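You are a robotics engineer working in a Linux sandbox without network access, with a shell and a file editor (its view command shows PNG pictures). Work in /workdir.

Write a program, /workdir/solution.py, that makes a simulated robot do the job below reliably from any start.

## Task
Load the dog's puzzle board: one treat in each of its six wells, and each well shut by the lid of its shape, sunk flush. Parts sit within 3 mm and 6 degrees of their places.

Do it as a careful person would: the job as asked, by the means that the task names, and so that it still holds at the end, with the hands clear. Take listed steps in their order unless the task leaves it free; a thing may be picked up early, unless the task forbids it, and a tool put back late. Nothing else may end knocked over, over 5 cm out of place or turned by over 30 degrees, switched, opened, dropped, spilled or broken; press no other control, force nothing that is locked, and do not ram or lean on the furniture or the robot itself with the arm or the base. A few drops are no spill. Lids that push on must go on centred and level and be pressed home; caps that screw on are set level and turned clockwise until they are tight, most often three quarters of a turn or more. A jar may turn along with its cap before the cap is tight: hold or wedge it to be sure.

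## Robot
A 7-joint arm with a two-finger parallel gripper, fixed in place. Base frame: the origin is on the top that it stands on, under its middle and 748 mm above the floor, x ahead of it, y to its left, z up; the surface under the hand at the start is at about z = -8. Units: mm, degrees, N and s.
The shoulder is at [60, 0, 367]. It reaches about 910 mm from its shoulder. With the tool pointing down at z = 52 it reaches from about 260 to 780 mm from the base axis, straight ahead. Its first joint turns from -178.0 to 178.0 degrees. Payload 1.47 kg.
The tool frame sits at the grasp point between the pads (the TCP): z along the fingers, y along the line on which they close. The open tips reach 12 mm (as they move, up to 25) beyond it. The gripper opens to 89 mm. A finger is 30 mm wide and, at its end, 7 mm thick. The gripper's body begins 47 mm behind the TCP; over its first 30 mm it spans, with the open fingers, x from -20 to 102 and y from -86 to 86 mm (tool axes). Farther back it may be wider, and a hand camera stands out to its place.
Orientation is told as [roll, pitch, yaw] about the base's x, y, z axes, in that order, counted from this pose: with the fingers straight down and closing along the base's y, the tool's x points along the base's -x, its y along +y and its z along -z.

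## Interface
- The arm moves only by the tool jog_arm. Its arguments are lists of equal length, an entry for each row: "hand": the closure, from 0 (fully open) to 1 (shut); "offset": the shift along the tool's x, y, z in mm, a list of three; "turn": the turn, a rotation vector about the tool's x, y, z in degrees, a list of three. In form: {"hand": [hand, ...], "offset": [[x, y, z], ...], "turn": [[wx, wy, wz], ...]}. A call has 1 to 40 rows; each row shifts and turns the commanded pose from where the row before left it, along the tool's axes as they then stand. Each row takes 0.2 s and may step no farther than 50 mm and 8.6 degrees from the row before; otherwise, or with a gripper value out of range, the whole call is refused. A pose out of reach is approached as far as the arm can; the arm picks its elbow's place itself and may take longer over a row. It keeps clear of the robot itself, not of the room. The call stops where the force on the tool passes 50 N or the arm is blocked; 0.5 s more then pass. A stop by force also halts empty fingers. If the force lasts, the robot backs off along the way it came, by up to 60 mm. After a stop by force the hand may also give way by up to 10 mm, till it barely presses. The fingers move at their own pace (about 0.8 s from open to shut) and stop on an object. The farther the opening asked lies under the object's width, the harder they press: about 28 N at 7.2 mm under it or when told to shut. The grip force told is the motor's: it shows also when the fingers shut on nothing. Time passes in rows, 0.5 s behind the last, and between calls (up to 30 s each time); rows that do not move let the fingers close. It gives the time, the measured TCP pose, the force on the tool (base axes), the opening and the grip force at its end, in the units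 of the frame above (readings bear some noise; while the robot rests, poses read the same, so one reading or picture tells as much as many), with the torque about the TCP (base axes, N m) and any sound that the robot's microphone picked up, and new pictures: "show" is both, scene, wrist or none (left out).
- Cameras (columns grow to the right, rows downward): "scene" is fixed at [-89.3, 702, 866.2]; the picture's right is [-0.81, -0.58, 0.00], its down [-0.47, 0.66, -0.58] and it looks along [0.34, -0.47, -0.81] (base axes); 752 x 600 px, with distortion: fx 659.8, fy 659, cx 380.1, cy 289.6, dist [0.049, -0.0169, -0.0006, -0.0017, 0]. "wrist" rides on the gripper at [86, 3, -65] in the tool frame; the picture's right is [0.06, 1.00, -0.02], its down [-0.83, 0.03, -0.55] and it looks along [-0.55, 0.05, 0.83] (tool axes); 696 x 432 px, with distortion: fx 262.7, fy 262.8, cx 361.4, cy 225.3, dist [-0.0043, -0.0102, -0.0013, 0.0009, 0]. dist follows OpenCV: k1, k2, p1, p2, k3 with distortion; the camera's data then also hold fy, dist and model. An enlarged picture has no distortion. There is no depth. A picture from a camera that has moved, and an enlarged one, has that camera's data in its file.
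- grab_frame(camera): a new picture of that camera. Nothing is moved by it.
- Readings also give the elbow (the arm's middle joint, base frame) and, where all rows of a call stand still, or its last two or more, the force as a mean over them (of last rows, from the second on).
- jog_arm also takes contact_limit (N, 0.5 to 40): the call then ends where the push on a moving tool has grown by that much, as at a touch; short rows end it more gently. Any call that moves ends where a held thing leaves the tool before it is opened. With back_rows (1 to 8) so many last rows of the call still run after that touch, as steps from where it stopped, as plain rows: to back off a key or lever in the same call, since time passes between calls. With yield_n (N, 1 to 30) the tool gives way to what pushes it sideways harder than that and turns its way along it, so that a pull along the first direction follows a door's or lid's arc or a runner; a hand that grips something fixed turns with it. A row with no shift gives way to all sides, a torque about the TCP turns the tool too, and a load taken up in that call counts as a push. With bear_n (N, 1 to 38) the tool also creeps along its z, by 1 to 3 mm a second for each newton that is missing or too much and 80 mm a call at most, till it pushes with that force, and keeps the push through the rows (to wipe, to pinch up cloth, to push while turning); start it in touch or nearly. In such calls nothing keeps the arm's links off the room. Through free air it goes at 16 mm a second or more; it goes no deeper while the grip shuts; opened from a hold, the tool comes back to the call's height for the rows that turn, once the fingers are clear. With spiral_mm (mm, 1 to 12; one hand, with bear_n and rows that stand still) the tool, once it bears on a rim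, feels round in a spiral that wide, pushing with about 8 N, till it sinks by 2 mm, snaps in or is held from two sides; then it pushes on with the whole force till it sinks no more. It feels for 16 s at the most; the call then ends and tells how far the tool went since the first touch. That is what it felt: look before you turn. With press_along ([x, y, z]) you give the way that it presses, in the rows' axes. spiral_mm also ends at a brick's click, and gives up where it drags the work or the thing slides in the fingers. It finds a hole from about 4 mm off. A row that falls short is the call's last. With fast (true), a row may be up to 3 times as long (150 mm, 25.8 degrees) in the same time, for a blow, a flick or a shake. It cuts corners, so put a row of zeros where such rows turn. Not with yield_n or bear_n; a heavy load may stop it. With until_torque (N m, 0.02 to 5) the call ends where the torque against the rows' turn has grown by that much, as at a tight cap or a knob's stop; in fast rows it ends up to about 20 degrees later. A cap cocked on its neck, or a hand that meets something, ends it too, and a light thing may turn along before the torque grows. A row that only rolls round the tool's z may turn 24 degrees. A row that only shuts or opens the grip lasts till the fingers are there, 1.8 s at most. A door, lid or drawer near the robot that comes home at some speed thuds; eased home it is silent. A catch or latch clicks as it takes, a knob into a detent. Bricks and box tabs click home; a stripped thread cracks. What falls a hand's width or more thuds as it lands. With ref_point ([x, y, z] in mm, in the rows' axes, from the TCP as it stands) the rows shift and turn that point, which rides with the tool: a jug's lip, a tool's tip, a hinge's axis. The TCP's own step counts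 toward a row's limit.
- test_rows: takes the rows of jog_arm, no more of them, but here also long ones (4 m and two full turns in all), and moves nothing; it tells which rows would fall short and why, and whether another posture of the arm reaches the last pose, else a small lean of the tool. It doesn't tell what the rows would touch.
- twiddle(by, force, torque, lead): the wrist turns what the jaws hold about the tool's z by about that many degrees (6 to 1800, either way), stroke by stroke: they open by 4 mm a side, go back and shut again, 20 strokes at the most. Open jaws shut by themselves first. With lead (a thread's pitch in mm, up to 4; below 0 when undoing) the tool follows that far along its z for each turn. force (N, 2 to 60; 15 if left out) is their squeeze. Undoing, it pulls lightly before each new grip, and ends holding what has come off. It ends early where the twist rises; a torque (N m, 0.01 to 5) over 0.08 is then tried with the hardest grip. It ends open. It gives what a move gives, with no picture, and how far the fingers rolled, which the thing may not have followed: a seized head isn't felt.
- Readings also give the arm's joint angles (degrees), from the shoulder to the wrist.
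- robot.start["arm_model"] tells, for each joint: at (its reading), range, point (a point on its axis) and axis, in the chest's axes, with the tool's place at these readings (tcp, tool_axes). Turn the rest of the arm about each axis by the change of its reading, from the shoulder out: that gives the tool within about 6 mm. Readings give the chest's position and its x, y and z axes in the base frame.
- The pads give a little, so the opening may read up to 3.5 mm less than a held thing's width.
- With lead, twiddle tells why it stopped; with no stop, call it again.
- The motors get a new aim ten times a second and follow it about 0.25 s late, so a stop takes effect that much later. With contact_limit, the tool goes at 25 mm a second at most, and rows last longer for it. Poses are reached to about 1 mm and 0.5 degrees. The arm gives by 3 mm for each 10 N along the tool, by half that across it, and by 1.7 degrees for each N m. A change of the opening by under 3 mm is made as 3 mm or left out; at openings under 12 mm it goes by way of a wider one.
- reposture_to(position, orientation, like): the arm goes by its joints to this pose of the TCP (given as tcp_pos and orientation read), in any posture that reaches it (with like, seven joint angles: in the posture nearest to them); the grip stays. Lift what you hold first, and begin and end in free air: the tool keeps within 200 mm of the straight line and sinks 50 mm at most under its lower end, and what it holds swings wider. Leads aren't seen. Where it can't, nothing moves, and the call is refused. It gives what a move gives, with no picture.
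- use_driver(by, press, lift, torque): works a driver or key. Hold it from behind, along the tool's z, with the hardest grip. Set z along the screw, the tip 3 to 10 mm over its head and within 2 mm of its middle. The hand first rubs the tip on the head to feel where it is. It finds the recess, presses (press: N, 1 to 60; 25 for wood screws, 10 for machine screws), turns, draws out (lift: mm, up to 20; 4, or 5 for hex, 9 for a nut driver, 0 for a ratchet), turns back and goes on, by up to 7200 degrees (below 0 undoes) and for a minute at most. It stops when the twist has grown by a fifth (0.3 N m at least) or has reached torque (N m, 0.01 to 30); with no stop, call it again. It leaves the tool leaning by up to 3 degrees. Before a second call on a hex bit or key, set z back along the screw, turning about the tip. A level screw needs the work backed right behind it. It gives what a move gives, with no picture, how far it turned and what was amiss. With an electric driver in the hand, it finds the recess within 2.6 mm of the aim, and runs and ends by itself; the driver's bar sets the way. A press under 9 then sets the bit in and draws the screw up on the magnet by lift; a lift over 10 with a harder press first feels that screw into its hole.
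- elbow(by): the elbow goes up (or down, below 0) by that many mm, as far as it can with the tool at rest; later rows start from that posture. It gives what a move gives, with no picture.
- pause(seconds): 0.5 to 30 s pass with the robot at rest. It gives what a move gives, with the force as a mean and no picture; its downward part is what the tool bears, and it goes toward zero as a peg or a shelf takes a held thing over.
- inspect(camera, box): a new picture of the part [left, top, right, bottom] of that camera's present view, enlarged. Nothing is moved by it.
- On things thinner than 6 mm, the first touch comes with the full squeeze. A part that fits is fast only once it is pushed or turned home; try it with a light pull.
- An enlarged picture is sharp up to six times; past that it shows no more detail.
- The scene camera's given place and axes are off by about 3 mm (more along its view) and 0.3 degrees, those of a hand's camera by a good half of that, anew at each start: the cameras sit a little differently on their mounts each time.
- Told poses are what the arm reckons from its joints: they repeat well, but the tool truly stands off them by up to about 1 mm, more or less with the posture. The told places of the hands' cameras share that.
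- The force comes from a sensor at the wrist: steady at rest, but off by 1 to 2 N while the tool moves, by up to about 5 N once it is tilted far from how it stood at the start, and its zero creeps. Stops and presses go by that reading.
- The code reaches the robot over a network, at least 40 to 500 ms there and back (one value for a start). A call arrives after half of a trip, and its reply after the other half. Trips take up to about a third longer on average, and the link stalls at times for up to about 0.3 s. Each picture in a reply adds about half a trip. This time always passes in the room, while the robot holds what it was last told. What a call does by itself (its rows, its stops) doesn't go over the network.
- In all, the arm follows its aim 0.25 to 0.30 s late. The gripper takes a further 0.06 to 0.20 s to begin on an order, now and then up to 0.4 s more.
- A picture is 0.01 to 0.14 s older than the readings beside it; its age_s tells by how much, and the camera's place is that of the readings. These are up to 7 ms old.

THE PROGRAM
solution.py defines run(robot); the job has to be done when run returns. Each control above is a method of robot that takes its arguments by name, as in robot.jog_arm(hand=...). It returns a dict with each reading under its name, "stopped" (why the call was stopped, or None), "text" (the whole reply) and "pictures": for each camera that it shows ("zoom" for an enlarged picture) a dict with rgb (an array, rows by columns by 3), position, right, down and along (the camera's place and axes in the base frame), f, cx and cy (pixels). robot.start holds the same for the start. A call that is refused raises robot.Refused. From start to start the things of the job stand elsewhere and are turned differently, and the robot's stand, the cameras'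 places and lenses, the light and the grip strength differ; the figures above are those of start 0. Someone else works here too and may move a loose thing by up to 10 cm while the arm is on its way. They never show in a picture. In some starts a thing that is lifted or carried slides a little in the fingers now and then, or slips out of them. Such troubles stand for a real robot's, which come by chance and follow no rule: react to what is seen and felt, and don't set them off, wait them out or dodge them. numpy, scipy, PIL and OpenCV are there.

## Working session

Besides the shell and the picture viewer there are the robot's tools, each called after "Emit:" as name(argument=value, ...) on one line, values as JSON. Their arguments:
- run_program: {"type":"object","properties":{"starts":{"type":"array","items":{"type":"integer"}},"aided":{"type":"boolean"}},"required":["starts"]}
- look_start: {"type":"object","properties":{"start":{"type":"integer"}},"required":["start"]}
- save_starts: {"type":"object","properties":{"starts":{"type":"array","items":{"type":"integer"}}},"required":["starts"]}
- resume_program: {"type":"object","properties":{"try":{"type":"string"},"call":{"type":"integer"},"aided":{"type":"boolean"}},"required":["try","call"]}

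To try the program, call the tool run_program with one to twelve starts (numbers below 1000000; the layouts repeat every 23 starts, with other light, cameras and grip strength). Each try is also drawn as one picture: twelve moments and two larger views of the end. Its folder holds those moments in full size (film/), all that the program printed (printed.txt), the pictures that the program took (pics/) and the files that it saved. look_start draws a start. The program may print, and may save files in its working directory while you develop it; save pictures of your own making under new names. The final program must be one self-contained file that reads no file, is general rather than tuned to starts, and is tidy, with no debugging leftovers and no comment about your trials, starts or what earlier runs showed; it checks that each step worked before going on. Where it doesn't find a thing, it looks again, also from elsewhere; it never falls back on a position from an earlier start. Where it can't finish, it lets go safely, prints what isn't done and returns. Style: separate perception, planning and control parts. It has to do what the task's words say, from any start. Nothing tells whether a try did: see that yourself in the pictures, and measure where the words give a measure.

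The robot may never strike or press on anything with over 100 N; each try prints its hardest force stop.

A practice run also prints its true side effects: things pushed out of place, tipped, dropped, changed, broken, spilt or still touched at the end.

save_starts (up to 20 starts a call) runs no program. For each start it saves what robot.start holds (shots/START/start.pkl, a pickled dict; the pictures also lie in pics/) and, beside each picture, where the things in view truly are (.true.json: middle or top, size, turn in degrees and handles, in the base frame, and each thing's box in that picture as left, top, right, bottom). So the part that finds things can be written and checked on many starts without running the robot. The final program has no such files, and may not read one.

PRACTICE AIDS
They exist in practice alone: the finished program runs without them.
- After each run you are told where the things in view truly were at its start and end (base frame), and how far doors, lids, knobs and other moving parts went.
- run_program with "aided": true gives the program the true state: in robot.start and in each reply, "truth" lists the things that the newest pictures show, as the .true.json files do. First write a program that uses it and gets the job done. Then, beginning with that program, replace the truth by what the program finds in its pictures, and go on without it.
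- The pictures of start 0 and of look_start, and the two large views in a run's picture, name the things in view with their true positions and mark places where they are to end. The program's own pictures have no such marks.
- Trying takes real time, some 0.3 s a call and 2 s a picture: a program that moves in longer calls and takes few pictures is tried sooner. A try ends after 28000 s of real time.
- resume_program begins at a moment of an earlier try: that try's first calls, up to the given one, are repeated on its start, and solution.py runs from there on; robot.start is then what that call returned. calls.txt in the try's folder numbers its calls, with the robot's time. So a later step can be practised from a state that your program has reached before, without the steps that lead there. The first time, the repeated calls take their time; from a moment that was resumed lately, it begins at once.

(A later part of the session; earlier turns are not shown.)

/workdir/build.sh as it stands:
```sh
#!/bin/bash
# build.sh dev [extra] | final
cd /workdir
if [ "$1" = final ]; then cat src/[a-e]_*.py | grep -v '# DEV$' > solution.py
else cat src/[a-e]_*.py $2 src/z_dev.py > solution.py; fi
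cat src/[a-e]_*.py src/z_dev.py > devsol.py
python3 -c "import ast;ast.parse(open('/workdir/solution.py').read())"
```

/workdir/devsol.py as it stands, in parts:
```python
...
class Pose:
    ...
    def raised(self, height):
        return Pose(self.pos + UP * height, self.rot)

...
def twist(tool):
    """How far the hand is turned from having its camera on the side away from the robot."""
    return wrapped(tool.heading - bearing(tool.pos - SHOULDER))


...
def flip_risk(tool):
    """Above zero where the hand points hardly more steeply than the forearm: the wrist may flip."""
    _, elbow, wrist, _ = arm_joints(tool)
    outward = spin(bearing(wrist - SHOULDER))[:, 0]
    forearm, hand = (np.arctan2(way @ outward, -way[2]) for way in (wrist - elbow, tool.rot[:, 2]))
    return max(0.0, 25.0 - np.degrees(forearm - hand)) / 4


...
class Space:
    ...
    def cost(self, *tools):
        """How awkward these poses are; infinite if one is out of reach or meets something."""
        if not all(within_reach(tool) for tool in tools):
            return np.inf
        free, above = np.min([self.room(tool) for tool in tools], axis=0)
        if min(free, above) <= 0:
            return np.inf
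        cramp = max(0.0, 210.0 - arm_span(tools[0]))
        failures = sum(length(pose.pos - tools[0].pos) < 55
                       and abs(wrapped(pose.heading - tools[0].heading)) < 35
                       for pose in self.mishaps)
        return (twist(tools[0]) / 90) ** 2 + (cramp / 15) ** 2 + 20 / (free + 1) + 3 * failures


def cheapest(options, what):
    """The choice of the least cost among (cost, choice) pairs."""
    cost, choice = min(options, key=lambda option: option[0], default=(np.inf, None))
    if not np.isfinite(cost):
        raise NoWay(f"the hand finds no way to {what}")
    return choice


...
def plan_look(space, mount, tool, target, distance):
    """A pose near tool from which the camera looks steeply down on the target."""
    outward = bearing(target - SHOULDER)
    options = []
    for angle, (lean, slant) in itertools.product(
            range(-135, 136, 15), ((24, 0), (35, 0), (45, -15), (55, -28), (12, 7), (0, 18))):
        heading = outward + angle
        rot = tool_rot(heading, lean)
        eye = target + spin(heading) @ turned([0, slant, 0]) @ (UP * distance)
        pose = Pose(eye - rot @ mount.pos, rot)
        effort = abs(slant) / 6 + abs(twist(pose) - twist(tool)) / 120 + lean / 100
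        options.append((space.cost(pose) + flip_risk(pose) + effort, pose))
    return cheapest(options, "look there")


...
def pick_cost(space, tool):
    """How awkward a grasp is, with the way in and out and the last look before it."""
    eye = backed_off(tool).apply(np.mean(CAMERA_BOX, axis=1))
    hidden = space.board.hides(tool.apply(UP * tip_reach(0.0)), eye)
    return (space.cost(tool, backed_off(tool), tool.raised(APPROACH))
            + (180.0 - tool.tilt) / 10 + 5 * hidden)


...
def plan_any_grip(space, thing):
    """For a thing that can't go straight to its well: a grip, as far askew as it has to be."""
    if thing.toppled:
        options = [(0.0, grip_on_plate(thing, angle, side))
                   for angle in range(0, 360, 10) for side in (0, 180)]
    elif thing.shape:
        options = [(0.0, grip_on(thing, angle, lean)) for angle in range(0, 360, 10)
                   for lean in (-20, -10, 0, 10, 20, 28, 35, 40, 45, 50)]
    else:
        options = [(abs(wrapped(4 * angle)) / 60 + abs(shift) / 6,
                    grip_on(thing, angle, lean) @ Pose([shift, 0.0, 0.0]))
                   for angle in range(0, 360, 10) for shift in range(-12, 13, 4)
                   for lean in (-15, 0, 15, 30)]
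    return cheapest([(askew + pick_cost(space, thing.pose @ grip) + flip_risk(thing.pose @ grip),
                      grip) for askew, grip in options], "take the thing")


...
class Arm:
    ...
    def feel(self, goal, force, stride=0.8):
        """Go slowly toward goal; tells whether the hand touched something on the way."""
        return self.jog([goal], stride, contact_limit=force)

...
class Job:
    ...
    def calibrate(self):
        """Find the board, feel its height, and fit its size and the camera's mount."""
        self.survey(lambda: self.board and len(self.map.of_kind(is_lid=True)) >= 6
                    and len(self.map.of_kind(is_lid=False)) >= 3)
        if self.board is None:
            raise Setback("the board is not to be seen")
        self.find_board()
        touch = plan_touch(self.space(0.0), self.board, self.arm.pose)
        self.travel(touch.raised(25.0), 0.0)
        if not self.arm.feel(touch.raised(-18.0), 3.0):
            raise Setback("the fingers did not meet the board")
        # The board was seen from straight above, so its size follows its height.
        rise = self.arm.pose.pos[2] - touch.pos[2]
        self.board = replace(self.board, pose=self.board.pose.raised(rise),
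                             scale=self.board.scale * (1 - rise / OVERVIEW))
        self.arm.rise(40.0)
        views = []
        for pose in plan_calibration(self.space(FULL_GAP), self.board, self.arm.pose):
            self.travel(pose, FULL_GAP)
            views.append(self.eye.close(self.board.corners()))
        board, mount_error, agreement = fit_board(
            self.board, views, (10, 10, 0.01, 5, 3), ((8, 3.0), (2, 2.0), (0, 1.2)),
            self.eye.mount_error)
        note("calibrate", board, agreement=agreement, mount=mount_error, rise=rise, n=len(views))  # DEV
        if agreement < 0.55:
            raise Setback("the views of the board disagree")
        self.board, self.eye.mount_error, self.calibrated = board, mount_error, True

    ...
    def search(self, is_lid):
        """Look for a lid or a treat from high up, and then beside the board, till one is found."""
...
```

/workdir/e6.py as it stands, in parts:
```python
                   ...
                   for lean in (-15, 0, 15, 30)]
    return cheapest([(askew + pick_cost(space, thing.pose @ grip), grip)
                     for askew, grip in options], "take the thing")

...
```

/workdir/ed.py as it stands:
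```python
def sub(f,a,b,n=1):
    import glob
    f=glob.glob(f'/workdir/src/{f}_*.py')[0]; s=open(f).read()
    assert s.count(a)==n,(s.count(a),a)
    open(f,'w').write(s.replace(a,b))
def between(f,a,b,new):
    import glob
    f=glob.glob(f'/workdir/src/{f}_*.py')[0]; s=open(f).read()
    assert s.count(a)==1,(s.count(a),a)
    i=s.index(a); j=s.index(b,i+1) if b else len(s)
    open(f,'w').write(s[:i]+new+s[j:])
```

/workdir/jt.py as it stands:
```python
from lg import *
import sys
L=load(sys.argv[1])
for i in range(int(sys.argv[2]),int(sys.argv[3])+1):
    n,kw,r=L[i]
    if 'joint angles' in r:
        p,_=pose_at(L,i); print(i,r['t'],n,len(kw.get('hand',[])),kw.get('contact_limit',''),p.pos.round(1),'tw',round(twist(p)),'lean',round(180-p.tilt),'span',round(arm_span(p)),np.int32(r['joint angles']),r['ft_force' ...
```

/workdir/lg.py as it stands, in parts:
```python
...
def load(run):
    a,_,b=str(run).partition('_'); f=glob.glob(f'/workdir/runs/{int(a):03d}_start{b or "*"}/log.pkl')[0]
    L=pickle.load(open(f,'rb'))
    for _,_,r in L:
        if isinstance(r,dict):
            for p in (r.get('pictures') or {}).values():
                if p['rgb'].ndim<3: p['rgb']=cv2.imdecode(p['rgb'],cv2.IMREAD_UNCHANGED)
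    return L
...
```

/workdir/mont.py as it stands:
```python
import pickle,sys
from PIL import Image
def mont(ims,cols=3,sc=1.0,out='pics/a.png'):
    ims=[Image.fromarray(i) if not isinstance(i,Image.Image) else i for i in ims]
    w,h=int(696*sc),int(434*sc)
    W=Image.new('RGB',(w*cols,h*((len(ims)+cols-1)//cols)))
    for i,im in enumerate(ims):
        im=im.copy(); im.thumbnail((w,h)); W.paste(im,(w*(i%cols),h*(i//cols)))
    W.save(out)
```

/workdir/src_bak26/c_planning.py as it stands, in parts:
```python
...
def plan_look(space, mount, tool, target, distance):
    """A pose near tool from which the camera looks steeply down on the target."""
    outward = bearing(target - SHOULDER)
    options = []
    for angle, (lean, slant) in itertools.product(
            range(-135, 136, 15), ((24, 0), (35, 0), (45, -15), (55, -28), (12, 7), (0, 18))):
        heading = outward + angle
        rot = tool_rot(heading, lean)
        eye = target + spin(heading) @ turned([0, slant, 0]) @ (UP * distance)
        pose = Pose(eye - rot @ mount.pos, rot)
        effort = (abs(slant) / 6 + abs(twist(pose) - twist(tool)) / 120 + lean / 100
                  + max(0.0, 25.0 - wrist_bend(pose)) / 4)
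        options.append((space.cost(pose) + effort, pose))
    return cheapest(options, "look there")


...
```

```bash
cd /workdir && python3 brief.py 31 | cut -c1-200 | head -40; ./build.sh dev; python3 - <<'E'
from lg import *
L=load('26_47')
for i in (11,12,13): print(L[i][0],{k:(v if k not in('hand','offset','turn') else (len(v),v[0])) for k,v in L[i][1].items()}); print(L[i][2]['text'][:900])
E
```

```text
== runs/031_start50/notes.txt
[31 t=555] recognise oval [596.33 176.61 -16.05] h=-177.5 tilt=0.0 ERR [-174.67 -141.39 -8.37] -60.5 truetilt 0 agreement=0.38 misfit=1.57 next=1.93
[31 t=555] recognise pentagonal [595.69 186.04 15.71] h=-155.6 tilt=122.9 ERR [ 3.98 1.22 -3.74] -28.6 truetilt 122 agreement=0.99 misfit=0.15 next=0.82
[33 t=569] pin pentagonal [595.5 186.36 16.41] h=-156.1 tilt=120.4 ERR [ 4.08 1.16 -2.51] -29.1 truetilt 122 agreement=0.79
jog_arm {'hand': (9, 1.0), 'offset': (9, [-5.684341886080802e-14, 0.0, 5.684341886080802e-14]), 'turn': (9, [-2.1754966400498447e-15, 2.3680403234008074e-15, 1.6614539025280125e-14])}
t: 25.4
tcp_pos: [468.8, -68.6, 80.7]
orientation: [-0.2, 0.2, -180.0]
ft_force: [0.2, -0.1, 0.2]
torque: [0.01, 0.02, 0.0]
opening: 0.0
finger_force: 22.6
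joint angles: [3.6, 20.6, -11.4, 140.1, 12.5, 19.9, -18.9]
elbow: [212.0, -1.0, 623.2]
joints allow a turn about the tool's z of: [230.0, -210.0]
chest position: [0.0, -0.1, 367.1]
chest axes: [[1.0, 0.0, 0.0], [0.0, 1.0, 0.0], [0.0, 0.0, 1.0]]
jog_arm {'hand': (40, 1.0), 'offset': (40, [0.0, 0.0, 0.7962962962962905]), 'turn': (40, [0.0, 0.0, 0.0]), 'contact_limit': 3.0}
t: 32.3
tcp_pos: [469.1, -68.3, 59.3]
orientation: [-0.1, 0.1, -180.0]
ft_force: [0.5, 0.2, 0.7]
torque: [0.04, 0.07, 0.0]
opening: 0.0
finger_force: 0.2
joint angles: [2.2, 24.6, -9.5, 139.2, 14.3, 16.8, -20.2]
elbow: [229.0, -2.2, 611.9]
joints allow a turn about the tool's z of: [230.0, -210.0]
chest position: [0.0, -0.1, 367.1]
chest axes: [[1.0, 0.0, 0.0], [0.0, 1.0, 0.0], [0.0, 0.0, 1.0]]
stops so far: 1, the hardest at 50 N
stopped in row 31: the force on the tool passed its limit at 50 N (the readings are from after the stop); the commanded pose is now the measured one
jog_arm {'hand': (1, 1.0), 'offset': (1, [0.06981313463592187, -0.06981302830448044, -39.99987815315581]), 'turn': (1, [0.0, 0.0, 0.0])}
t: 33.3
tcp_pos: [468.3, -68.3, 99.0]
orientation: [-0.1, 0.3, 179.9]
ft_force: [0.3, 0.1, -0.2]
torque: [-0.01, 0.04, -0.01]
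opening: 0.0
finger_force: 0.0
joint angles: [4.8, 17.2, -13.0, 140.7, 10.5, 22.6, -17.2]
elbow: [195.9, 0.1, 632.1]
joints allow a turn about the tool's z of: [230.0, -210.0]
chest position: [0.0, -0.1, 367.1]
chest axes: [[1.0, 0.0, 0.0], [0.0, 1.0, 0.0], [0.0, 0.0, 1.0]]
stops so far: 1, the hardest at 50 N
```

```bash
cd /workdir && grep -c "passed its limit" runs/*/notes.txt | grep -v ":0"; ls -d runs/* | wc -l; grep -h "passed its limit" runs/*/notes.txt | cut -c1-120; python3 - <<'E'
import pickle,glob,numpy as np
out=[]
for f in sorted(glob.glob('runs/01[2-7]_*/log.pkl')+glob.glob('runs/02[26]_*/log.pkl')):
    L=pickle.load(open(f,'rb'))
    for n,k,r in L[:30]:
        if n=='jog_arm' and k.get('contact_limit') and k['hand'][0]==1.0 and isinstance(r,dict) and r['stopped']:
            out.append((f[5:8]+f[14:-8],r['ft_force'][2])); break
print(out)
E
```

```text
runs/006_start0/notes.txt:1
runs/007_start1/notes.txt:1
runs/008_start1/notes.txt:1
runs/026_start47/notes.txt:1
74
[217 t=416] STOPPED why=stopped in row 4: the force on the tool passed its limit at 50 N (the readings are from after th
[16 t=46] STOPPED why=stopped in row 1: the force on the tool passed its limit at 85 N (the readings are from after the 
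[242 t=469] STOPPED why=stopped in row 10: the force on the tool passed its limit at 100 N (the readings are from after 
[12 t=32] STOPPED why=stopped in row 31: the force on the tool passed its limit at 50 N (the readings are from after the
[('014120', 0.2), ('014258', 0.5), ('01426', 0.3), ('01429', 0.3), ('01430', 0.1), ('01432', 0.6), ('01434', 0.6), ('014534', 0.3), ('01523', 0.5), ('015258', 0.5), ('01526', 0.4), ('01529', 0.4), ('01530', 0.9), ('01534', 0.9), ('01549', 0.6), ('01555', 0.0), ('01624', 0.2), ('01625', 0.1), ('01627', 0.5), ('01631', 0.8), ('01633', 0.3), ('01652', 0.5), ('01724', 0.4), ('01725', 0.1), ('01727', 0.5), ('01731', 0.6), ('01752', 0.0), ('02246', 0.0), ('02249', 0.1), ('02251', 0.4), ('02253', 1.3), ('02255', 0.6), ('02257', 0.1), ('02647', 0.7), ('02648', 0.6), ('02650', 0.5), ('02653', 0.7), ('02654', 0.2), ('02656', 0.6)]
```

```bash
cd /workdir && python3 jt.py 6_0 215 217 | cut -c1-150; python3 jt.py 7_1 13 16 | cut -c1-150; python3 jt.py 8_1 238 242 | cut -c1-150; python3 - <<'E'
import pickle,glob,re
for f in sorted(glob.glob('runs/01[4-6]_*/log.pkl')+glob.glob('runs/02[26]_*/log.pkl')):
    L=pickle.load(open(f,'rb'))
    for i,(n,k,r) in enumerate(L[:30]):
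        if n=='jog_arm' and k.get('contact_limit') and k['hand'][0]==1.0 and isinstance(r,dict) and r['stopped']:
            j=i-1
            while 'tcp_pos' not in L[j][2]: j-=1
            row=int(re.search(r'row (\d+)',r['stopped']).group(1)) if 'row' in r['stopped'] else -1
            print(f[5:8]+f[14:-8],row,round(L[j][2]['tcp_pos'][2]-row*.796-r['tcp_pos'][2],1),r['finger_force'],end=' | '); break
E
```

```text
215 404.0 jog_arm 1  [339.2  97.3  64.1] tw -30 lean 0 span 226 [ 47  12 -19 161  33   7   6] [0.2, 0.0, -0.3] 20.0 
216 405.5 jog_arm 1 8.0 [339.2  97.   57.6] tw -30 lean 0 span 228 [ 44  14 -15 160  36   6   3] [-0.6, -1.3, -0.8] 20.0 stopped in row 1: the force o
217 415.6 jog_arm 4  [338.   97.9  51.3] tw -31 lean 0 span 231 [ 41  16 -12 160  38   5   2] [0.9, -0.9, 0.1] 20.0 stopped in row 4: the force on the
15 43.7 jog_arm 8  [335.4 -56.3  81.1] tw -18 lean 1 span 211 [  0   4 -10 166   5   9  14] [-0.5, -0.3, -0.2] 0.0 
16 45.8 jog_arm 1 3.0 [334.7 -56.   59.9] tw -18 lean 1 span 215 [ -3  11  -4 165  12   4   9] [0.0, -0.3, 0.3] 0.0 stopped in row 1: the force on the
238 462.1 jog_arm 3  [261.3 -57.5  76.7] tw 4 lean 0 span 139 [-22  -2   6 179   0   2  -3] [-0.4, 0.3, -0.8] 22.8 
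239 463.3 jog_arm 1  [260.6 -56.7  73.5] tw 3 lean 0 span 140 [-24   0   7 179  -2   0  -1] [0.1, -0.1, -0.6] 22.8 
240 464.9 jog_arm 1  [261.4 -57.4  71.7] tw 3 lean 1 span 140 [-31   1   2 178 -37   0  21] [-0.3, -0.3, -0.5] 22.8 
241 466.1 jog_arm 1  [260.6 -55.9  72.1] tw 4 lean 1 span 138 [-31   0   3 178 -37   0  21] [-0.6, 0.1, -0.4] 22.8 
242 468.9 jog_arm 10 8.0 [260.2 -55.6  61.2] tw 3 lean 1 span 142 [-18   8 -16 172 -69  -2  46] [-0.7, 0.1, 0.1] 22.8 stopped in row 10: the force on 
014120 39 -1.6 22.9 | 014258 39 -2.5 21.6 | 01426 40 -1.3 15.6 | 01429 26 -2.0 18.4 | 01430 29 -2.4 21.4 | 01432 37 -1.7 19.8 | 01434 29 -2.5 21.2 | 014534 39 -2.0 22.5 | 01523 40 -2.9 22.8 | 015258 39 -2.6 21.6 | 01526 40 -1.4 16.2 | 01529 28 -3.5 18.7 | 01530 30 -3.5 21.6 | 01534 30 -2.6 22.7 | 01549 40 -1.7 22.1 | 01555 38 -3.0 18.2 | 01624 31 -3.4 22.8 | 01625 34 -3.0 15.9 | 01627 40 -1.9 15.7 | 01631 28 -3.4 23.3 | 01633 27 -2.1 19.3 | 01652 26 -2.6 14.8 | 02246 40 -1.3 18.0 | 02249 40 -1.1 22.1 | 02251 39 -1.9 20.7 | 02253 29 -2.9 20.9 | 02255 38 -2.6 22.7 | 02257 27 -2.4 21.3 | 02647 31 -3.3 0.2 | 02648 31 -2.9 22.1 | 02650 40 -1.8 16.6 | 02653 28 -2.4 20.7 | 02654 27 -2.4 22.5 | 02656 26 -2.2 22.5 | 
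```

```bash
cd /workdir && python3 - <<'E'
from ed import *
sub('c',"space.cost(pose) + flip_risk(pose) + effort","space.cost(pose) + effort")
sub('c',"""    return cheapest([(askew + pick_cost(space, thing.pose @ grip) + flip_risk(thing.pose @ grip),
                      grip) for askew, grip in options], "take the thing")""","""    return cheapest([(askew + pick_cost(space, thing.pose @ grip), grip)
                     for askew, grip in options], "take the thing")""")
sub('c',"""        return (twist(tools[0]) / 90) ** 2 + (cramp / 15) ** 2 + 20 / (free + 1) + 3 * failures""",
"""        return ((twist(tools[0]) / 90) ** 2 + (cramp / 15) ** 2 + flip_risk(tools[0])
                + 20 / (free + 1) + 3 * failures)""")
sub('e',"self.arm.feel(touch.raised(-18.0), 3.0)","self.arm.feel(touch.raised(-18.0), 3.0, stride=0.5)")
E
./build.sh dev; python3 -c "print([(s,s%23) for s in (54,465,787,212,534,70,72,76,78,80,75,69)])"
```

```text
[(54, 8), (465, 5), (787, 5), (212, 5), (534, 5), (70, 1), (72, 3), (76, 7), (78, 9), (80, 11), (75, 6), (69, 0)]
```

Emit:
run_program(starts=[54,465,787,70,72,76,78,80], aided=true)

```text
start 54: the program ran to its end; ended at 628 s after 275 calls; force stops 0; side effects: none; picture: runs/032_start54/film.png
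truly, at the start (base frame, mm): dog puzzle board middle [155.0, 348.0, 18.0], turned -54.0 degrees; dog treat middle [318.0, 170.0, 11.0], turned 101.0 degrees; round lid middle [-118.0, 581.0, 16.0], turned 106.0 degrees; dog treat middle [357.0, 96.0, 11.0], turned 119.0 degrees; triangular lid middle [279.0, 731.0, 16.0], turned -17.0 degrees; dog treat middle [395.0, 60.0, 11.0], turned -4.0 degrees; square lid middle [43.0, 546.0, 16.0], turned 3.0 degrees; dog treat middle [385.0, 164.0, 11.0], turned 133.0 degrees; oval lid middle [-110.0, 464.0, 16.0], turned 66.0 degrees; dog treat middle [425.0, 116.0, 11.0], turned 81.0 degrees; hexagonal lid middle [-140.0, 284.0, 16.0], turned 64.0 degrees; dog treat middle [430.0, 71.0, 11.0], turned 78.0 degrees; pentagonal lid middle [107.0, 648.0, 16.0], turned -119.0 degrees; treat tray middle [387.0, 121.0, 4.0], turned -70.0 degrees
truly, at the end (base frame, mm): dog puzzle board middle [155.0, 348.0, 18.0], turned -54.0 degrees; round lid middle [54.0, 399.0, 47.0], turned 113.0 degrees; triangular lid middle [123.0, 325.0, 47.0], turned -54.0 degrees; square lid middle [175.0, 236.0, 47.0], turned -53.0 degrees; oval lid middle [136.0, 460.0, 47.0], turned 126.0 degrees; hexagonal lid middle [195.0, 379.0, 47.0], turned 6.0 degrees; pentagonal lid middle [258.0, 295.0, 47.0], turned -126.0 degrees; treat tray middle [387.0, 121.0, 4.0], turned -70.0 degrees
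Done: each of the six wells holds a treat and is shut by its lid.
cpu 33s

start 465: the program ran to its end; ended at 523 s after 281 calls; force stops 0; side effects: none; picture: runs/032_start465/film.png
truly, at the start (base frame, mm): dog puzzle board middle [506.0, -159.0, 10.0], turned -26.0 degrees; dog treat middle [356.0, -411.0, 4.0], turned 111.0 degrees; round lid middle [412.0, 278.0, 8.0], turned -97.0 degrees; dog treat middle [358.0, -450.0, 4.0], turned 165.0 degrees; triangular lid middle [317.0, 39.0, 8.0], turned 48.0 degrees; dog treat middle [348.0, -526.0, 4.0], turned -38.0 degrees; square lid middle [426.0, 130.0, 8.0], turned 23.0 degrees; dog treat middle [410.0, -394.0, 4.0], turned 72.0 degrees; oval lid middle [522.0, 147.0, 8.0], turned 87.0 degrees; dog treat middle [406.0, -456.0, 4.0], turned -78.0 degrees; hexagonal lid middle [270.0, 232.0, 8.0], turned 169.0 degrees; dog treat middle [413.0, -507.0, 4.0], turned -125.0 degrees; pentagonal lid middle [275.0, 312.0, 8.0], turned -144.0 degrees
truly, at the end (base frame, mm): dog puzzle board middle [506.0, -159.0, 10.0], turned -26.0 degrees; round lid middle [407.0, -161.0, 36.0], turned -166.0 degrees; triangular lid middle [492.0, -192.0, 36.0], turned -26.0 degrees; square lid middle [568.0, -237.0, 36.0], turned -26.0 degrees; oval lid middle [445.0, -81.0, 36.0], turned -26.0 degrees; hexagonal lid middle [525.0, -120.0, 36.0], turned 95.0 degrees; pentagonal lid middle [603.0, -159.0, 36.0], turned 118.0 degrees; treat tray middle [379.0, -466.0, -1.0], turned -97.0 degrees
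Setback: the fingers are empty.
Done: each of the six wells holds a treat and is shut by its lid.
cpu 38s

start 787: the program ran to its end; ended at 556 s after 261 calls; force stops 0; side effects: none; picture: runs/032_start787/film.png
truly, at the start (base frame, mm): dog puzzle board middle [506.0, -159.0, 10.0], turned -26.0 degrees; dog treat middle [356.0, -411.0, 4.0], turned 111.0 degrees; round lid middle [412.0, 278.0, 8.0], turned -97.0 degrees; dog treat middle [358.0, -450.0, 4.0], turned 165.0 degrees; triangular lid middle [317.0, 39.0, 8.0], turned 48.0 degrees; dog treat middle [348.0, -526.0, 4.0], turned -38.0 degrees; square lid middle [426.0, 130.0, 8.0], turned 23.0 degrees; dog treat middle [410.0, -394.0, 4.0], turned 72.0 degrees; oval lid middle [522.0, 146.0, 8.0], turned 87.0 degrees; dog treat middle [406.0, -456.0, 4.0], turned -78.0 degrees; hexagonal lid middle [270.0, 232.0, 8.0], turned 169.0 degrees; dog treat middle [413.0, -507.0, 4.0], turned -125.0 degrees; pentagonal lid middle [276.0, 312.0, 8.0], turned -144.0 degrees
truly, at the end (base frame, mm): dog puzzle board middle [506.0, -159.0, 10.0], turned -26.0 degrees; round lid middle [407.0, -161.0, 36.0], turned -151.0 degrees; triangular lid middle [492.0, -191.0, 36.0], turned -25.0 degrees; square lid middle [568.0, -238.0, 36.0], turned -26.0 degrees; oval lid middle [445.0, -81.0, 36.0], turned -26.0 degrees; hexagonal lid middle [526.0, -119.0, 36.0], turned 94.0 degrees; pentagonal lid middle [604.0, -159.0, 36.0], turned 118.0 degrees; treat tray middle [379.0, -464.0, -1.0], turned -97.0 degrees
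Done: each of the six wells holds a treat and is shut by its lid.
cpu 34s

start 70: the program ran to its end; ended at 531 s after 281 calls; force stops 0; side effects: none; picture: runs/032_start70/film.png
truly, at the start (base frame, mm): dog puzzle board middle [371.0, -93.0, 15.0], turned 135.0 degrees; dog treat middle [147.0, -305.0, 7.0], turned -134.0 degrees; round lid middle [633.0, -90.0, 13.0], turned -63.0 degrees; dog treat middle [156.0, -345.0, 7.0], turned 73.0 degrees; triangular lid middle [536.0, 170.0, 13.0], turned -35.0 degrees; dog treat middle [94.0, -408.0, 7.0], turned -162.0 degrees; square lid middle [539.0, 13.0, 13.0], turned 48.0 degrees; dog treat middle [220.0, -354.0, 7.0], turned -145.0 degrees; oval lid middle [611.0, 58.0, 13.0], turned 63.0 degrees; dog treat middle [188.0, -368.0, 7.0], turned 135.0 degrees; hexagonal lid middle [848.0, 37.0, 13.0], turned -78.0 degrees; dog treat middle [141.0, -400.0, 7.0], turned 138.0 degrees; pentagonal lid middle [717.0, -223.0, 13.0], turned 135.0 degrees; treat tray middle [156.0, -368.0, 0.0], turned -129.0 degrees
truly, at the end (base frame, mm): dog puzzle board middle [371.0, -93.0, 15.0], turned 135.0 degrees; round lid middle [480.0, -129.0, 45.0], turned -61.0 degrees; triangular lid middle [420.0, -61.0, 45.0], turned -105.0 degrees; square lid middle [336.0, 16.0, 45.0], turned 45.0 degrees; oval lid middle [407.0, -202.0, 45.0], turned -45.0 degrees; hexagonal lid middle [336.0, -129.0, 45.0], turned -105.0 degrees; pentagonal lid middle [265.0, -60.0, 45.0], turned -153.0 degrees
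Done: each of the six wells holds a treat and is shut by its lid.
cpu 34s

start 72: the program ran to its end; ended at 477 s after 265 calls; force stops 0; side effects: none; picture: runs/032_start72/film.png
truly, at the start (base frame, mm): dog puzzle board middle [399.0, 25.0, 9.0], turned -111.0 degrees; round lid middle [571.0, 392.0, 7.0], turned -104.0 degrees; triangular lid middle [301.0, 343.0, 7.0], turned 17.0 degrees; square lid middle [776.0, 246.0, 7.0], turned -95.0 degrees; oval lid middle [647.0, 164.0, 7.0], turned 161.0 degrees; hexagonal lid middle [463.0, 210.0, 7.0], turned -84.0 degrees
truly, at the end (base frame, mm): dog puzzle board middle [399.0, 25.0, 9.0], turned -111.0 degrees; round lid middle [390.0, 129.0, 36.0], turned -112.0 degrees; triangular lid middle [354.0, 53.0, 36.0], turned 9.0 degrees; square lid middle [323.0, -44.0, 36.0], turned -21.0 degrees; oval lid middle [476.0, 94.0, 36.0], turned -111.0 degrees; hexagonal lid middle [443.0, 9.0, 36.0], turned -111.0 degrees; pentagonal lid middle [408.0, -80.0, 36.0], turned 177.0 degrees
Done: each of the six wells holds a treat and is shut by its lid.
cpu 33s

start 76: the program ran to its end; ended at 567 s after 289 calls; force stops 0; side effects: none; picture: runs/032_start76/film.png
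truly, at the start (base frame, mm): dog puzzle board middle [501.0, 44.0, 18.0], turned 156.0 degrees; dog treat middle [306.0, -87.0, 12.0], turned -125.0 degrees; round lid middle [882.0, 123.0, 16.0], turned -112.0 degrees; dog treat middle [242.0, -144.0, 12.0], turned 99.0 degrees; triangular lid middle [551.0, 281.0, 16.0], turned -156.0 degrees; dog treat middle [194.0, -174.0, 12.0], turned -79.0 degrees; square lid middle [734.0, -10.0, 16.0], turned 164.0 degrees; dog treat middle [328.0, -167.0, 12.0], turned -166.0 degrees; oval lid middle [796.0, 270.0, 16.0], turned -2.0 degrees; dog treat middle [285.0, -164.0, 12.0], turned 53.0 degrees; hexagonal lid middle [653.0, 155.0, 16.0], turned 169.0 degrees; dog treat middle [241.0, -204.0, 12.0], turned 107.0 degrees; pentagonal lid middle [688.0, 260.0, 16.0], turned -160.0 degrees; treat tray middle [259.0, -154.0, 5.0], turned -149.0 degrees
truly, at the end (base frame, mm): dog puzzle board middle [501.0, 44.0, 18.0], turned 156.0 degrees; round lid middle [606.0, 48.0, 45.0], turned -93.0 degrees; triangular lid middle [516.0, 77.0, 45.0], turned 156.0 degrees; square lid middle [435.0, 124.0, 45.0], turned 156.0 degrees; oval lid middle [568.0, -37.0, 45.0], turned -24.0 degrees; hexagonal lid middle [482.0, 1.0, 45.0], turned 157.0 degrees; pentagonal lid middle [399.0, 38.0, 45.0], turned -132.0 degrees; treat tray middle [258.0, -156.0, 5.0], turned -149.0 degrees
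Done: each of the six wells holds a treat and is shut by its lid.
cpu 33s

start 78: the program ran to its end; ended at 520 s after 266 calls; force stops 0; side effects: none; picture: runs/032_start78/film.png
truly, at the start (base frame, mm): dog puzzle board middle [464.0, -67.0, 11.0], turned -56.0 degrees; dog treat middle [184.0, -240.0, 4.0], turned -24.0 degrees; round lid middle [593.0, 236.0, 9.0], turned 81.0 degrees; dog treat middle [197.0, -275.0, 4.0], turned -179.0 degrees; triangular lid middle [398.0, 312.0, 9.0], turned 166.0 degrees; dog treat middle [154.0, -299.0, 4.0], turned 88.0 degrees; square lid middle [671.0, 133.0, 9.0], turned 23.0 degrees; dog treat middle [236.0, -240.0, 4.0], turned -9.0 degrees; oval lid middle [708.0, -39.0, 9.0], turned -163.0 degrees; dog treat middle [241.0, -299.0, 4.0], turned 58.0 degrees; hexagonal lid middle [596.0, 80.0, 9.0], turned 29.0 degrees; dog treat middle [205.0, -328.0, 4.0], turned -118.0 degrees; pentagonal lid middle [758.0, 195.0, 9.0], turned 147.0 degrees
truly, at the end (base frame, mm): dog puzzle board middle [464.0, -67.0, 11.0], turned -56.0 degrees; round lid middle [373.0, -16.0, 38.0], turned 45.0 degrees; triangular lid middle [417.0, -89.0, 38.0], turned 65.0 degrees; square lid middle [479.0, -172.0, 38.0], turned -56.0 degrees; oval lid middle [451.0, 37.0, 38.0], turned 125.0 degrees; hexagonal lid middle [504.0, -41.0, 38.0], turned 4.0 degrees; pentagonal lid middle [559.0, -119.0, 38.0], turned -128.0 degrees; treat tray middle [200.0, -287.0, -2.0], turned -114.0 degrees
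Done: each of the six wells holds a treat and is shut by its lid.
cpu 32s

start 80: the program ran to its end; ended at 594 s after 293 calls; force stops 0; side effects: none; picture: runs/032_start80/film.png
truly, at the start (base frame, mm): dog puzzle board middle [362.0, 123.0, 18.0], turned 144.0 degrees; dog treat middle [315.0, -114.0, 12.0], turned 120.0 degrees; round lid middle [685.0, 366.0, 16.0], turned -120.0 degrees; dog treat middle [247.0, -180.0, 12.0], turned -5.0 degrees; triangular lid middle [722.0, 180.0, 16.0], turned -56.0 degrees; dog treat middle [224.0, -212.0, 12.0], turned 73.0 degrees; square lid middle [763.0, 294.0, 16.0], turned 67.0 degrees; dog treat middle [345.0, -144.0, 12.0], turned 173.0 degrees; oval lid middle [490.0, 245.0, 16.0], turned -119.0 degrees; dog treat middle [299.0, -182.0, 12.0], turned 39.0 degrees; hexagonal lid middle [542.0, 368.0, 16.0], turned 41.0 degrees; dog treat middle [263.0, -240.0, 12.0], turned 46.0 degrees; pentagonal lid middle [510.0, 505.0, 16.0], turned 1.0 degrees; treat tray middle [286.0, -179.0, 5.0], turned -132.0 degrees
truly, at the end (base frame, mm): dog puzzle board middle [306.0, 151.0, 18.0], turned 145.0 degrees; round lid middle [410.0, 135.0, 46.0], turned 102.0 degrees; triangular lid middle [328.0, 200.0, 46.0], turned 25.0 degrees; square lid middle [256.0, 244.0, 46.0], turned -35.0 degrees; oval lid middle [355.0, 57.0, 46.0], turned -35.0 degrees; hexagonal lid middle [278.0, 112.0, 46.0], turned 25.0 degrees; pentagonal lid middle [204.0, 168.0, 46.0], turned -71.0 degrees; treat tray middle [286.0, -179.0, 5.0], turned -132.0 degrees
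Setback: the views of the board disagree.
Setback: the fingers are empty.
Done: each of the six wells holds a treat and is shut by its lid.
cpu 34s
```

```bash
cd /workdir && python3 brief.py 32 | grep -v "hold excess" | cut -c1-190 | head -90
```

```text
== runs/032_start465/notes.txt
[106 t=200] held dog treat [ 539.91 -208.55 70.26] h=45.2 tilt=0.6 ERR [0.9 0.52 0.97] 0.2 truetilt 0 agreement=1.00 change=[-0.25 0.06 2.51 0.05 0.64 -0.19]
[251 t=473] STOPPED why=stopped in row 16: the held thing left the tool; the commanded pose is now the measured one
Setback: the fingers are empty.
== runs/032_start54/notes.txt
[149 t=333] lowered err=[ 0.36 -0.26 1.49] force=8.00 lean=10.92
[246 t=565] lowered err=[-0.21 -0.57 1.68] force=8.00 lean=10.04
[247 t=567] lowered err=[-0.21 -0.57 0.18] force=10.00 lean=10.04
== runs/032_start70/notes.txt
[103 t=199] wound up joints=[-132.3, 11.4, 103.5, 161.2, -11.6, 30.6, 42.6]
[106 t=208] unwound joints=[-21.1, -3.7, -2.5, 161.5, 11.2, 30.5, 26.1]
== runs/032_start72/notes.txt
[172 t=312] lowered err=[-0.93 0.44 1.24] force=8.00 lean=10.33
== runs/032_start76/notes.txt
[204 t=391] held pentagonal [362.48 20.05 78.1 ] h=13.0 tilt=3.3 ERR [-0.6 -0.03 -0.24] 0.0 truetilt 4 agreement=0.99 change=[-0.11 0.28 0.58 -3.31 -0.17 -1.2 ]
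== runs/032_start78/notes.txt
[175 t=333] lowered err=[-0.69 -0.1 2.99] force=8.00 lean=1.11
[176 t=335] lowered err=[-0.69 0.2 2.59] force=10.00 lean=1.11
[177 t=338] lowered err=[-0.69 -0. 2.09] force=20.00 lean=1.11
[178 t=342] lowered err=[-0.99 0.4 1.29] force=35.00 lean=1.11
[219 t=427] lowered err=[ 0.05 -0.01 1.24] force=8.00 lean=9.04
[259 t=510] lowered err=[0.25 0.57 1.27] force=8.00 lean=9.81
== runs/032_start787/notes.txt
[228 t=486] held hexagonal [ 486.3 -122.15 74.97] h=-29.5 tilt=0.9 ERR [-0.56 0.04 -1.38] 0.5 truetilt 1 agreement=1.00 change=[-0.65 0.34 0.48 0.36 -0.44 3.69]
[249 t=532] held pentagonal [ 572.54 -135.99 75.5 ] h=-29.2 tilt=3.9 ERR [-1.25 -0.23 -0.99] -0.2 truetilt 3 agreement=0.99 change=[-0.88 -0.38 0.2 4.4 -1.28 3.33]
== runs/032_start80/notes.txt
Setback: the views of the board disagree.
[86 t=184] sight_well agreement=1.00 change=[-0.19 -2.05 0.05]
[187 t=378] lowered err=[-0.38 -0.54 1.67] force=8.00 lean=9.95
[188 t=380] lowered err=[-0.68 -0.44 0.27] force=10.00 lean=9.95
[223 t=449] STOPPED why=stopped in row 6: the held thing left the tool; the commanded pose is now the measured one
[223 t=449] TEXT text=['heard: thud']
Setback: the fingers are empty.
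```

View /workdir/runs/032_start80/film.png

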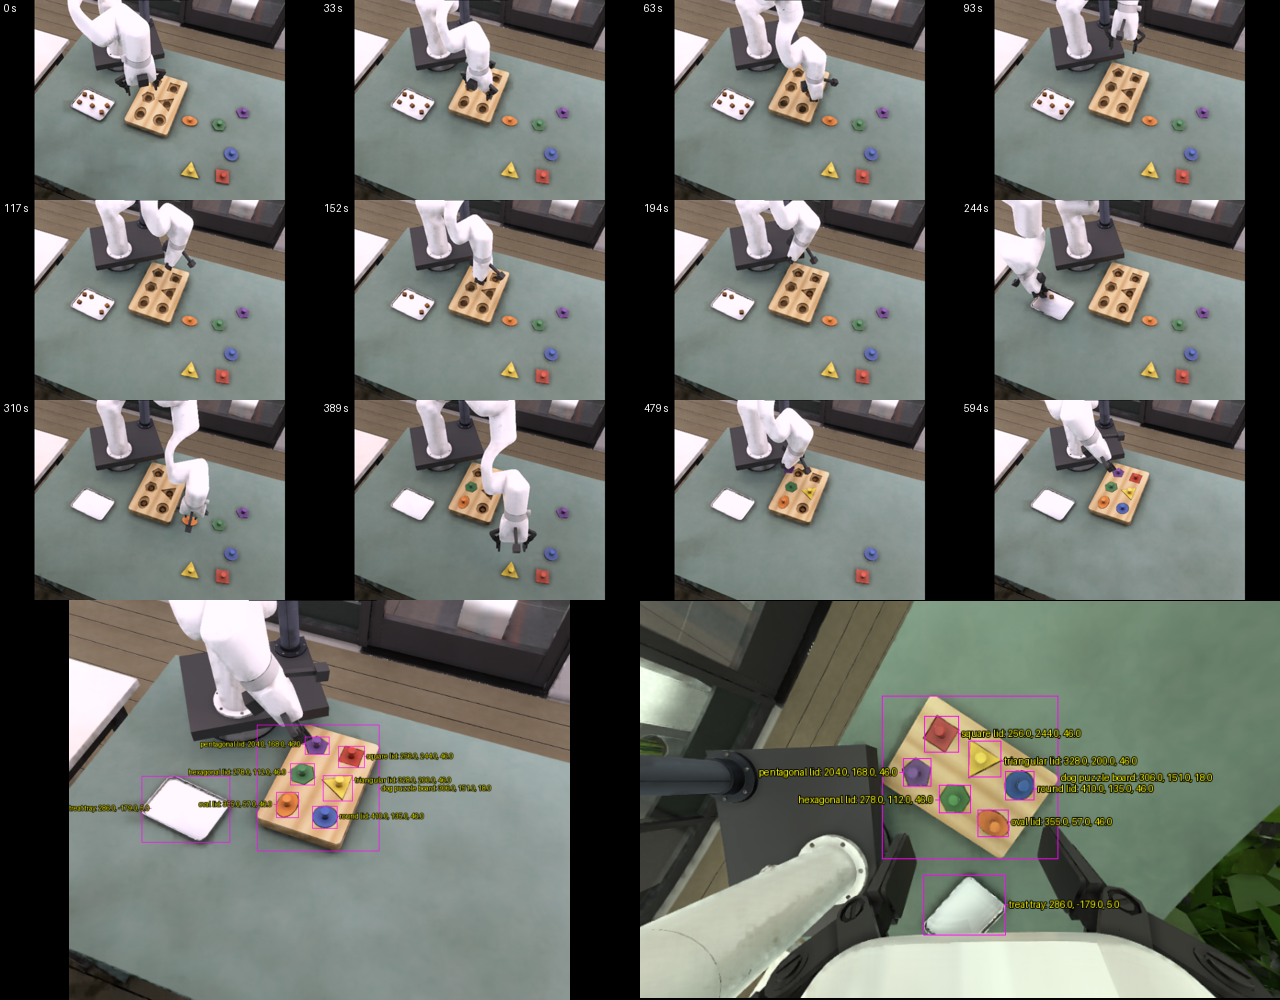

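```bash
cd /workdir && awk '/^\[16[0-9] |^\[17[0-9] |^\[18[0-3] /' runs/032_start78/notes.txt | cut -c1-190; python3 jt.py 32_78 171 181 | cut -c1-140; grep -h calibrate runs/032_*/notes.txt | cut -c1-220
```

```text
[160 t=302] recognise oval [707.93 -38.82  -7.51] h=16.8 tilt=0.1 ERR [-0.09  0.17  0.01] -0.2 truetilt 0 agreement=1.00 misfit=0.06 next=1.60
[162 t=308] pin oval [707.91 -38.86  -7.92] h=16.9 tilt=0.2 ERR [-0.04  0.13 -0.4 ] -0.1 truetilt 0 agreement=0.99
[168 t=320] held oval [412.78  53.82  68.  ] h=-56.2 tilt=1.0 ERR [-1.05  0.58 -0.49] -0.2 truetilt 0 agreement=0.98 change=[-0.55  0.17  0.69  0.46 -1.11  0.42]
[169 t=320] sight_well agreement=0.96 change=[-0.05  0.42 -0.22]
[169 t=320] pocket well=oval contrast=1.24
[172 t=328] line up err=[ 0.81 -0.3   1.43] turn=[ 0.06 -0.03  0.14]
[173 t=329] line up err=[-0.49  0.1   1.23] turn=[ 0.06 -0.03 -0.46]
[174 t=330] line up err=[ 0.91 -0.5   0.33] turn=[-0.35  0.28  0.03]
[175 t=333] lowered err=[-0.69 -0.1   2.99] force=8.00 lean=1.11
[176 t=335] lowered err=[-0.69  0.2   2.59] force=10.00 lean=1.11
[177 t=338] lowered err=[-0.69 -0.    2.09] force=20.00 lean=1.11
[178 t=342] lowered err=[-0.99  0.4   1.29] force=35.00 lean=1.11
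[180 t=346] flush proud=0.35
[182 t=348] closed well=oval agreement=1.00
171 326.9 jog_arm 19 5.0 [448.8  37.1  70.7] tw -30 lean 1 span 316 [ 16  19  -9 145   8  14  24] [-0.2, 0.2, 0.1] 20.7 
172 327.9 jog_arm 1  [450.6  37.1  69.7] tw -30 lean 1 span 318 [ 16  19  -9 144   8  14  24] [-0.3, 0.2, 0.4] 20.7 
173 328.9 jog_arm 1  [449.3  37.5  69.5] tw -31 lean 1 span 317 [ 16  19  -9 145   8  14  25] [-0.4, 0.1, 0.2] 20.7 
174 329.8 jog_arm 1  [450.7  36.9  68.6] tw -30 lean 1 span 319 [ 17  20  -9 144   8  15  25] [-0.9, 0.2, 0.3] 20.7 
175 333.4 jog_arm 14 8.0 [449.1  37.3  60.4] tw -30 lean 1 span 320 [ 16  21  -8 144   8  14  24] [-0.8, 0.6, 0.3] 20.7 stopped in row 14: t
176 334.9 jog_arm 4 10.0 [449.1  37.6  60. ] tw -31 lean 1 span 320 [ 16  21  -9 144   8  14  25] [-5.0, 1.3, 6.5] 20.7 
177 337.9 jog_arm 11 20.0 [449.1  37.4  59.5] tw -30 lean 1 span 320 [ 16  22  -8 144   8  13  25] [-2.4, 1.5, 3.3] 20.7 stopped in row 11: 
178 341.9 jog_arm 17 35.0 [448.8  37.8  58.7] tw -30 lean 1 span 320 [ 16  22  -8 144   8  13  24] [-1.0, 1.0, 0.3] 20.7 stopped in row 17: 
179 343.6 jog_arm 1  [449.9  36.8  58.9] tw -30 lean 1 span 321 [ 16  22  -8 144   8  13  24] [0.0, -0.1, 0.3] 26.4 
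180 346.4 jog_arm 10 8.0 [450.2  37.3  54.8] tw -30 lean 1 span 321 [ 15  22  -7 144   9  12  24] [-0.5, 0.1, 1.6] 26.4 stopped in row 10: t
181 347.7 jog_arm 2  [449.5  37.3 102.5] tw -30 lean 1 span 314 [ 19  13 -12 145   5  20  27] [0.1, 0.3, 0.5] 26.4 
[26 t=66] calibrate [ 506.57 -159.19   28.2 ] h=154.35 k=0.9353 TRUE [506.0, -159.0] [-7.0, 28.0] -26.0 0.9290 agreement=0.98 mount=[-0.07  0.42 -3.05 -0.02 -0.04  0.21] rise=-4.80 n=4
[22 t=62] calibrate [154.59 348.29  38.3 ] h=126.52 k=1.0627 TRUE [155.0, 348.0] [-2.0, 38.0] -54.0 1.0581 agreement=0.99 mount=[-1.51  1.39 -1.31  0.17 -0.05 -0.03] rise=5.30 n=4
[22 t=51] calibrate [371.58 -93.31  35.6 ] h=134.82 k=1.0745 TRUE [371.0, -93.0] [-5.0, 35.0] 135.0 1.0677 agreement=0.99 mount=[-0.64  2.16  3.65 -0.02  0.07 -0.23] rise=2.60 n=4
[24 t=60] calibrate [398.78  25.34  27.7 ] h=68.82 k=0.9657 TRUE [399.0, 25.0] [-9.0, 27.0] -111.0 0.9613 agreement=0.97 mount=[0.11 0.86 4.13 0.09 0.   0.13] rise=-5.30 n=4
[20 t=49] calibrate [501.42  43.89  36.8 ] h=155.68 k=0.9839 TRUE [501.0, 44.0] [-1.0, 36.0] 156.0 0.9774 agreement=0.99 mount=[ 0.93  0.87  1.7   0.14 -0.11  0.07] rise=3.80 n=4
[22 t=56] calibrate [464.56 -67.03  29.8 ] h=124.40 k=0.9830 TRUE [464.0, -67.0] [-8.0, 29.0] -56.0 0.9774 agreement=1.00 mount=[-0.85  1.44  0.2  -0.02  0.11 -0.15] rise=-3.20 n=4
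[24 t=69] calibrate [ 506.15 -158.81   27.9 ] h=154.73 k=0.9320 TRUE [506.0, -159.0] [-7.0, 28.0] -26.0 0.9290 agreement=1.00 mount=[-1.9   1.34  2.98 -0.15  0.17 -0.2 ] rise=-5.10 n=4
[18 t=44] calibrate [353.83 130.92  37.3 ] h=133.92 k=1.0042 TRUE [306.0, 151.0] [-1.0, 37.0] 145.0 0.9871 agreement=0.11 mount=[14.07  2.58  0.97  0.46 -5.85  9.54] rise=4.30 n=4
[36 t=88] calibrate [305.72 151.53  37.4 ] h=144.48 k=0.9933 TRUE [306.0, 151.0] [-1.0, 37.0] 145.0 0.9871 agreement=0.98 mount=[ 0.94  0.65  1.43  0.07 -0.22  0.49] rise=4.40 n=4
```

```bash
cd /workdir && cp -r src src_bak32 && ./build.sh dev drop_extra.py; python3 -c "print([(s,s%23) for s in (69,71,73,75,77,79)])"
```

```text
[(69, 0), (71, 2), (73, 4), (75, 6), (77, 8), (79, 10)]
```

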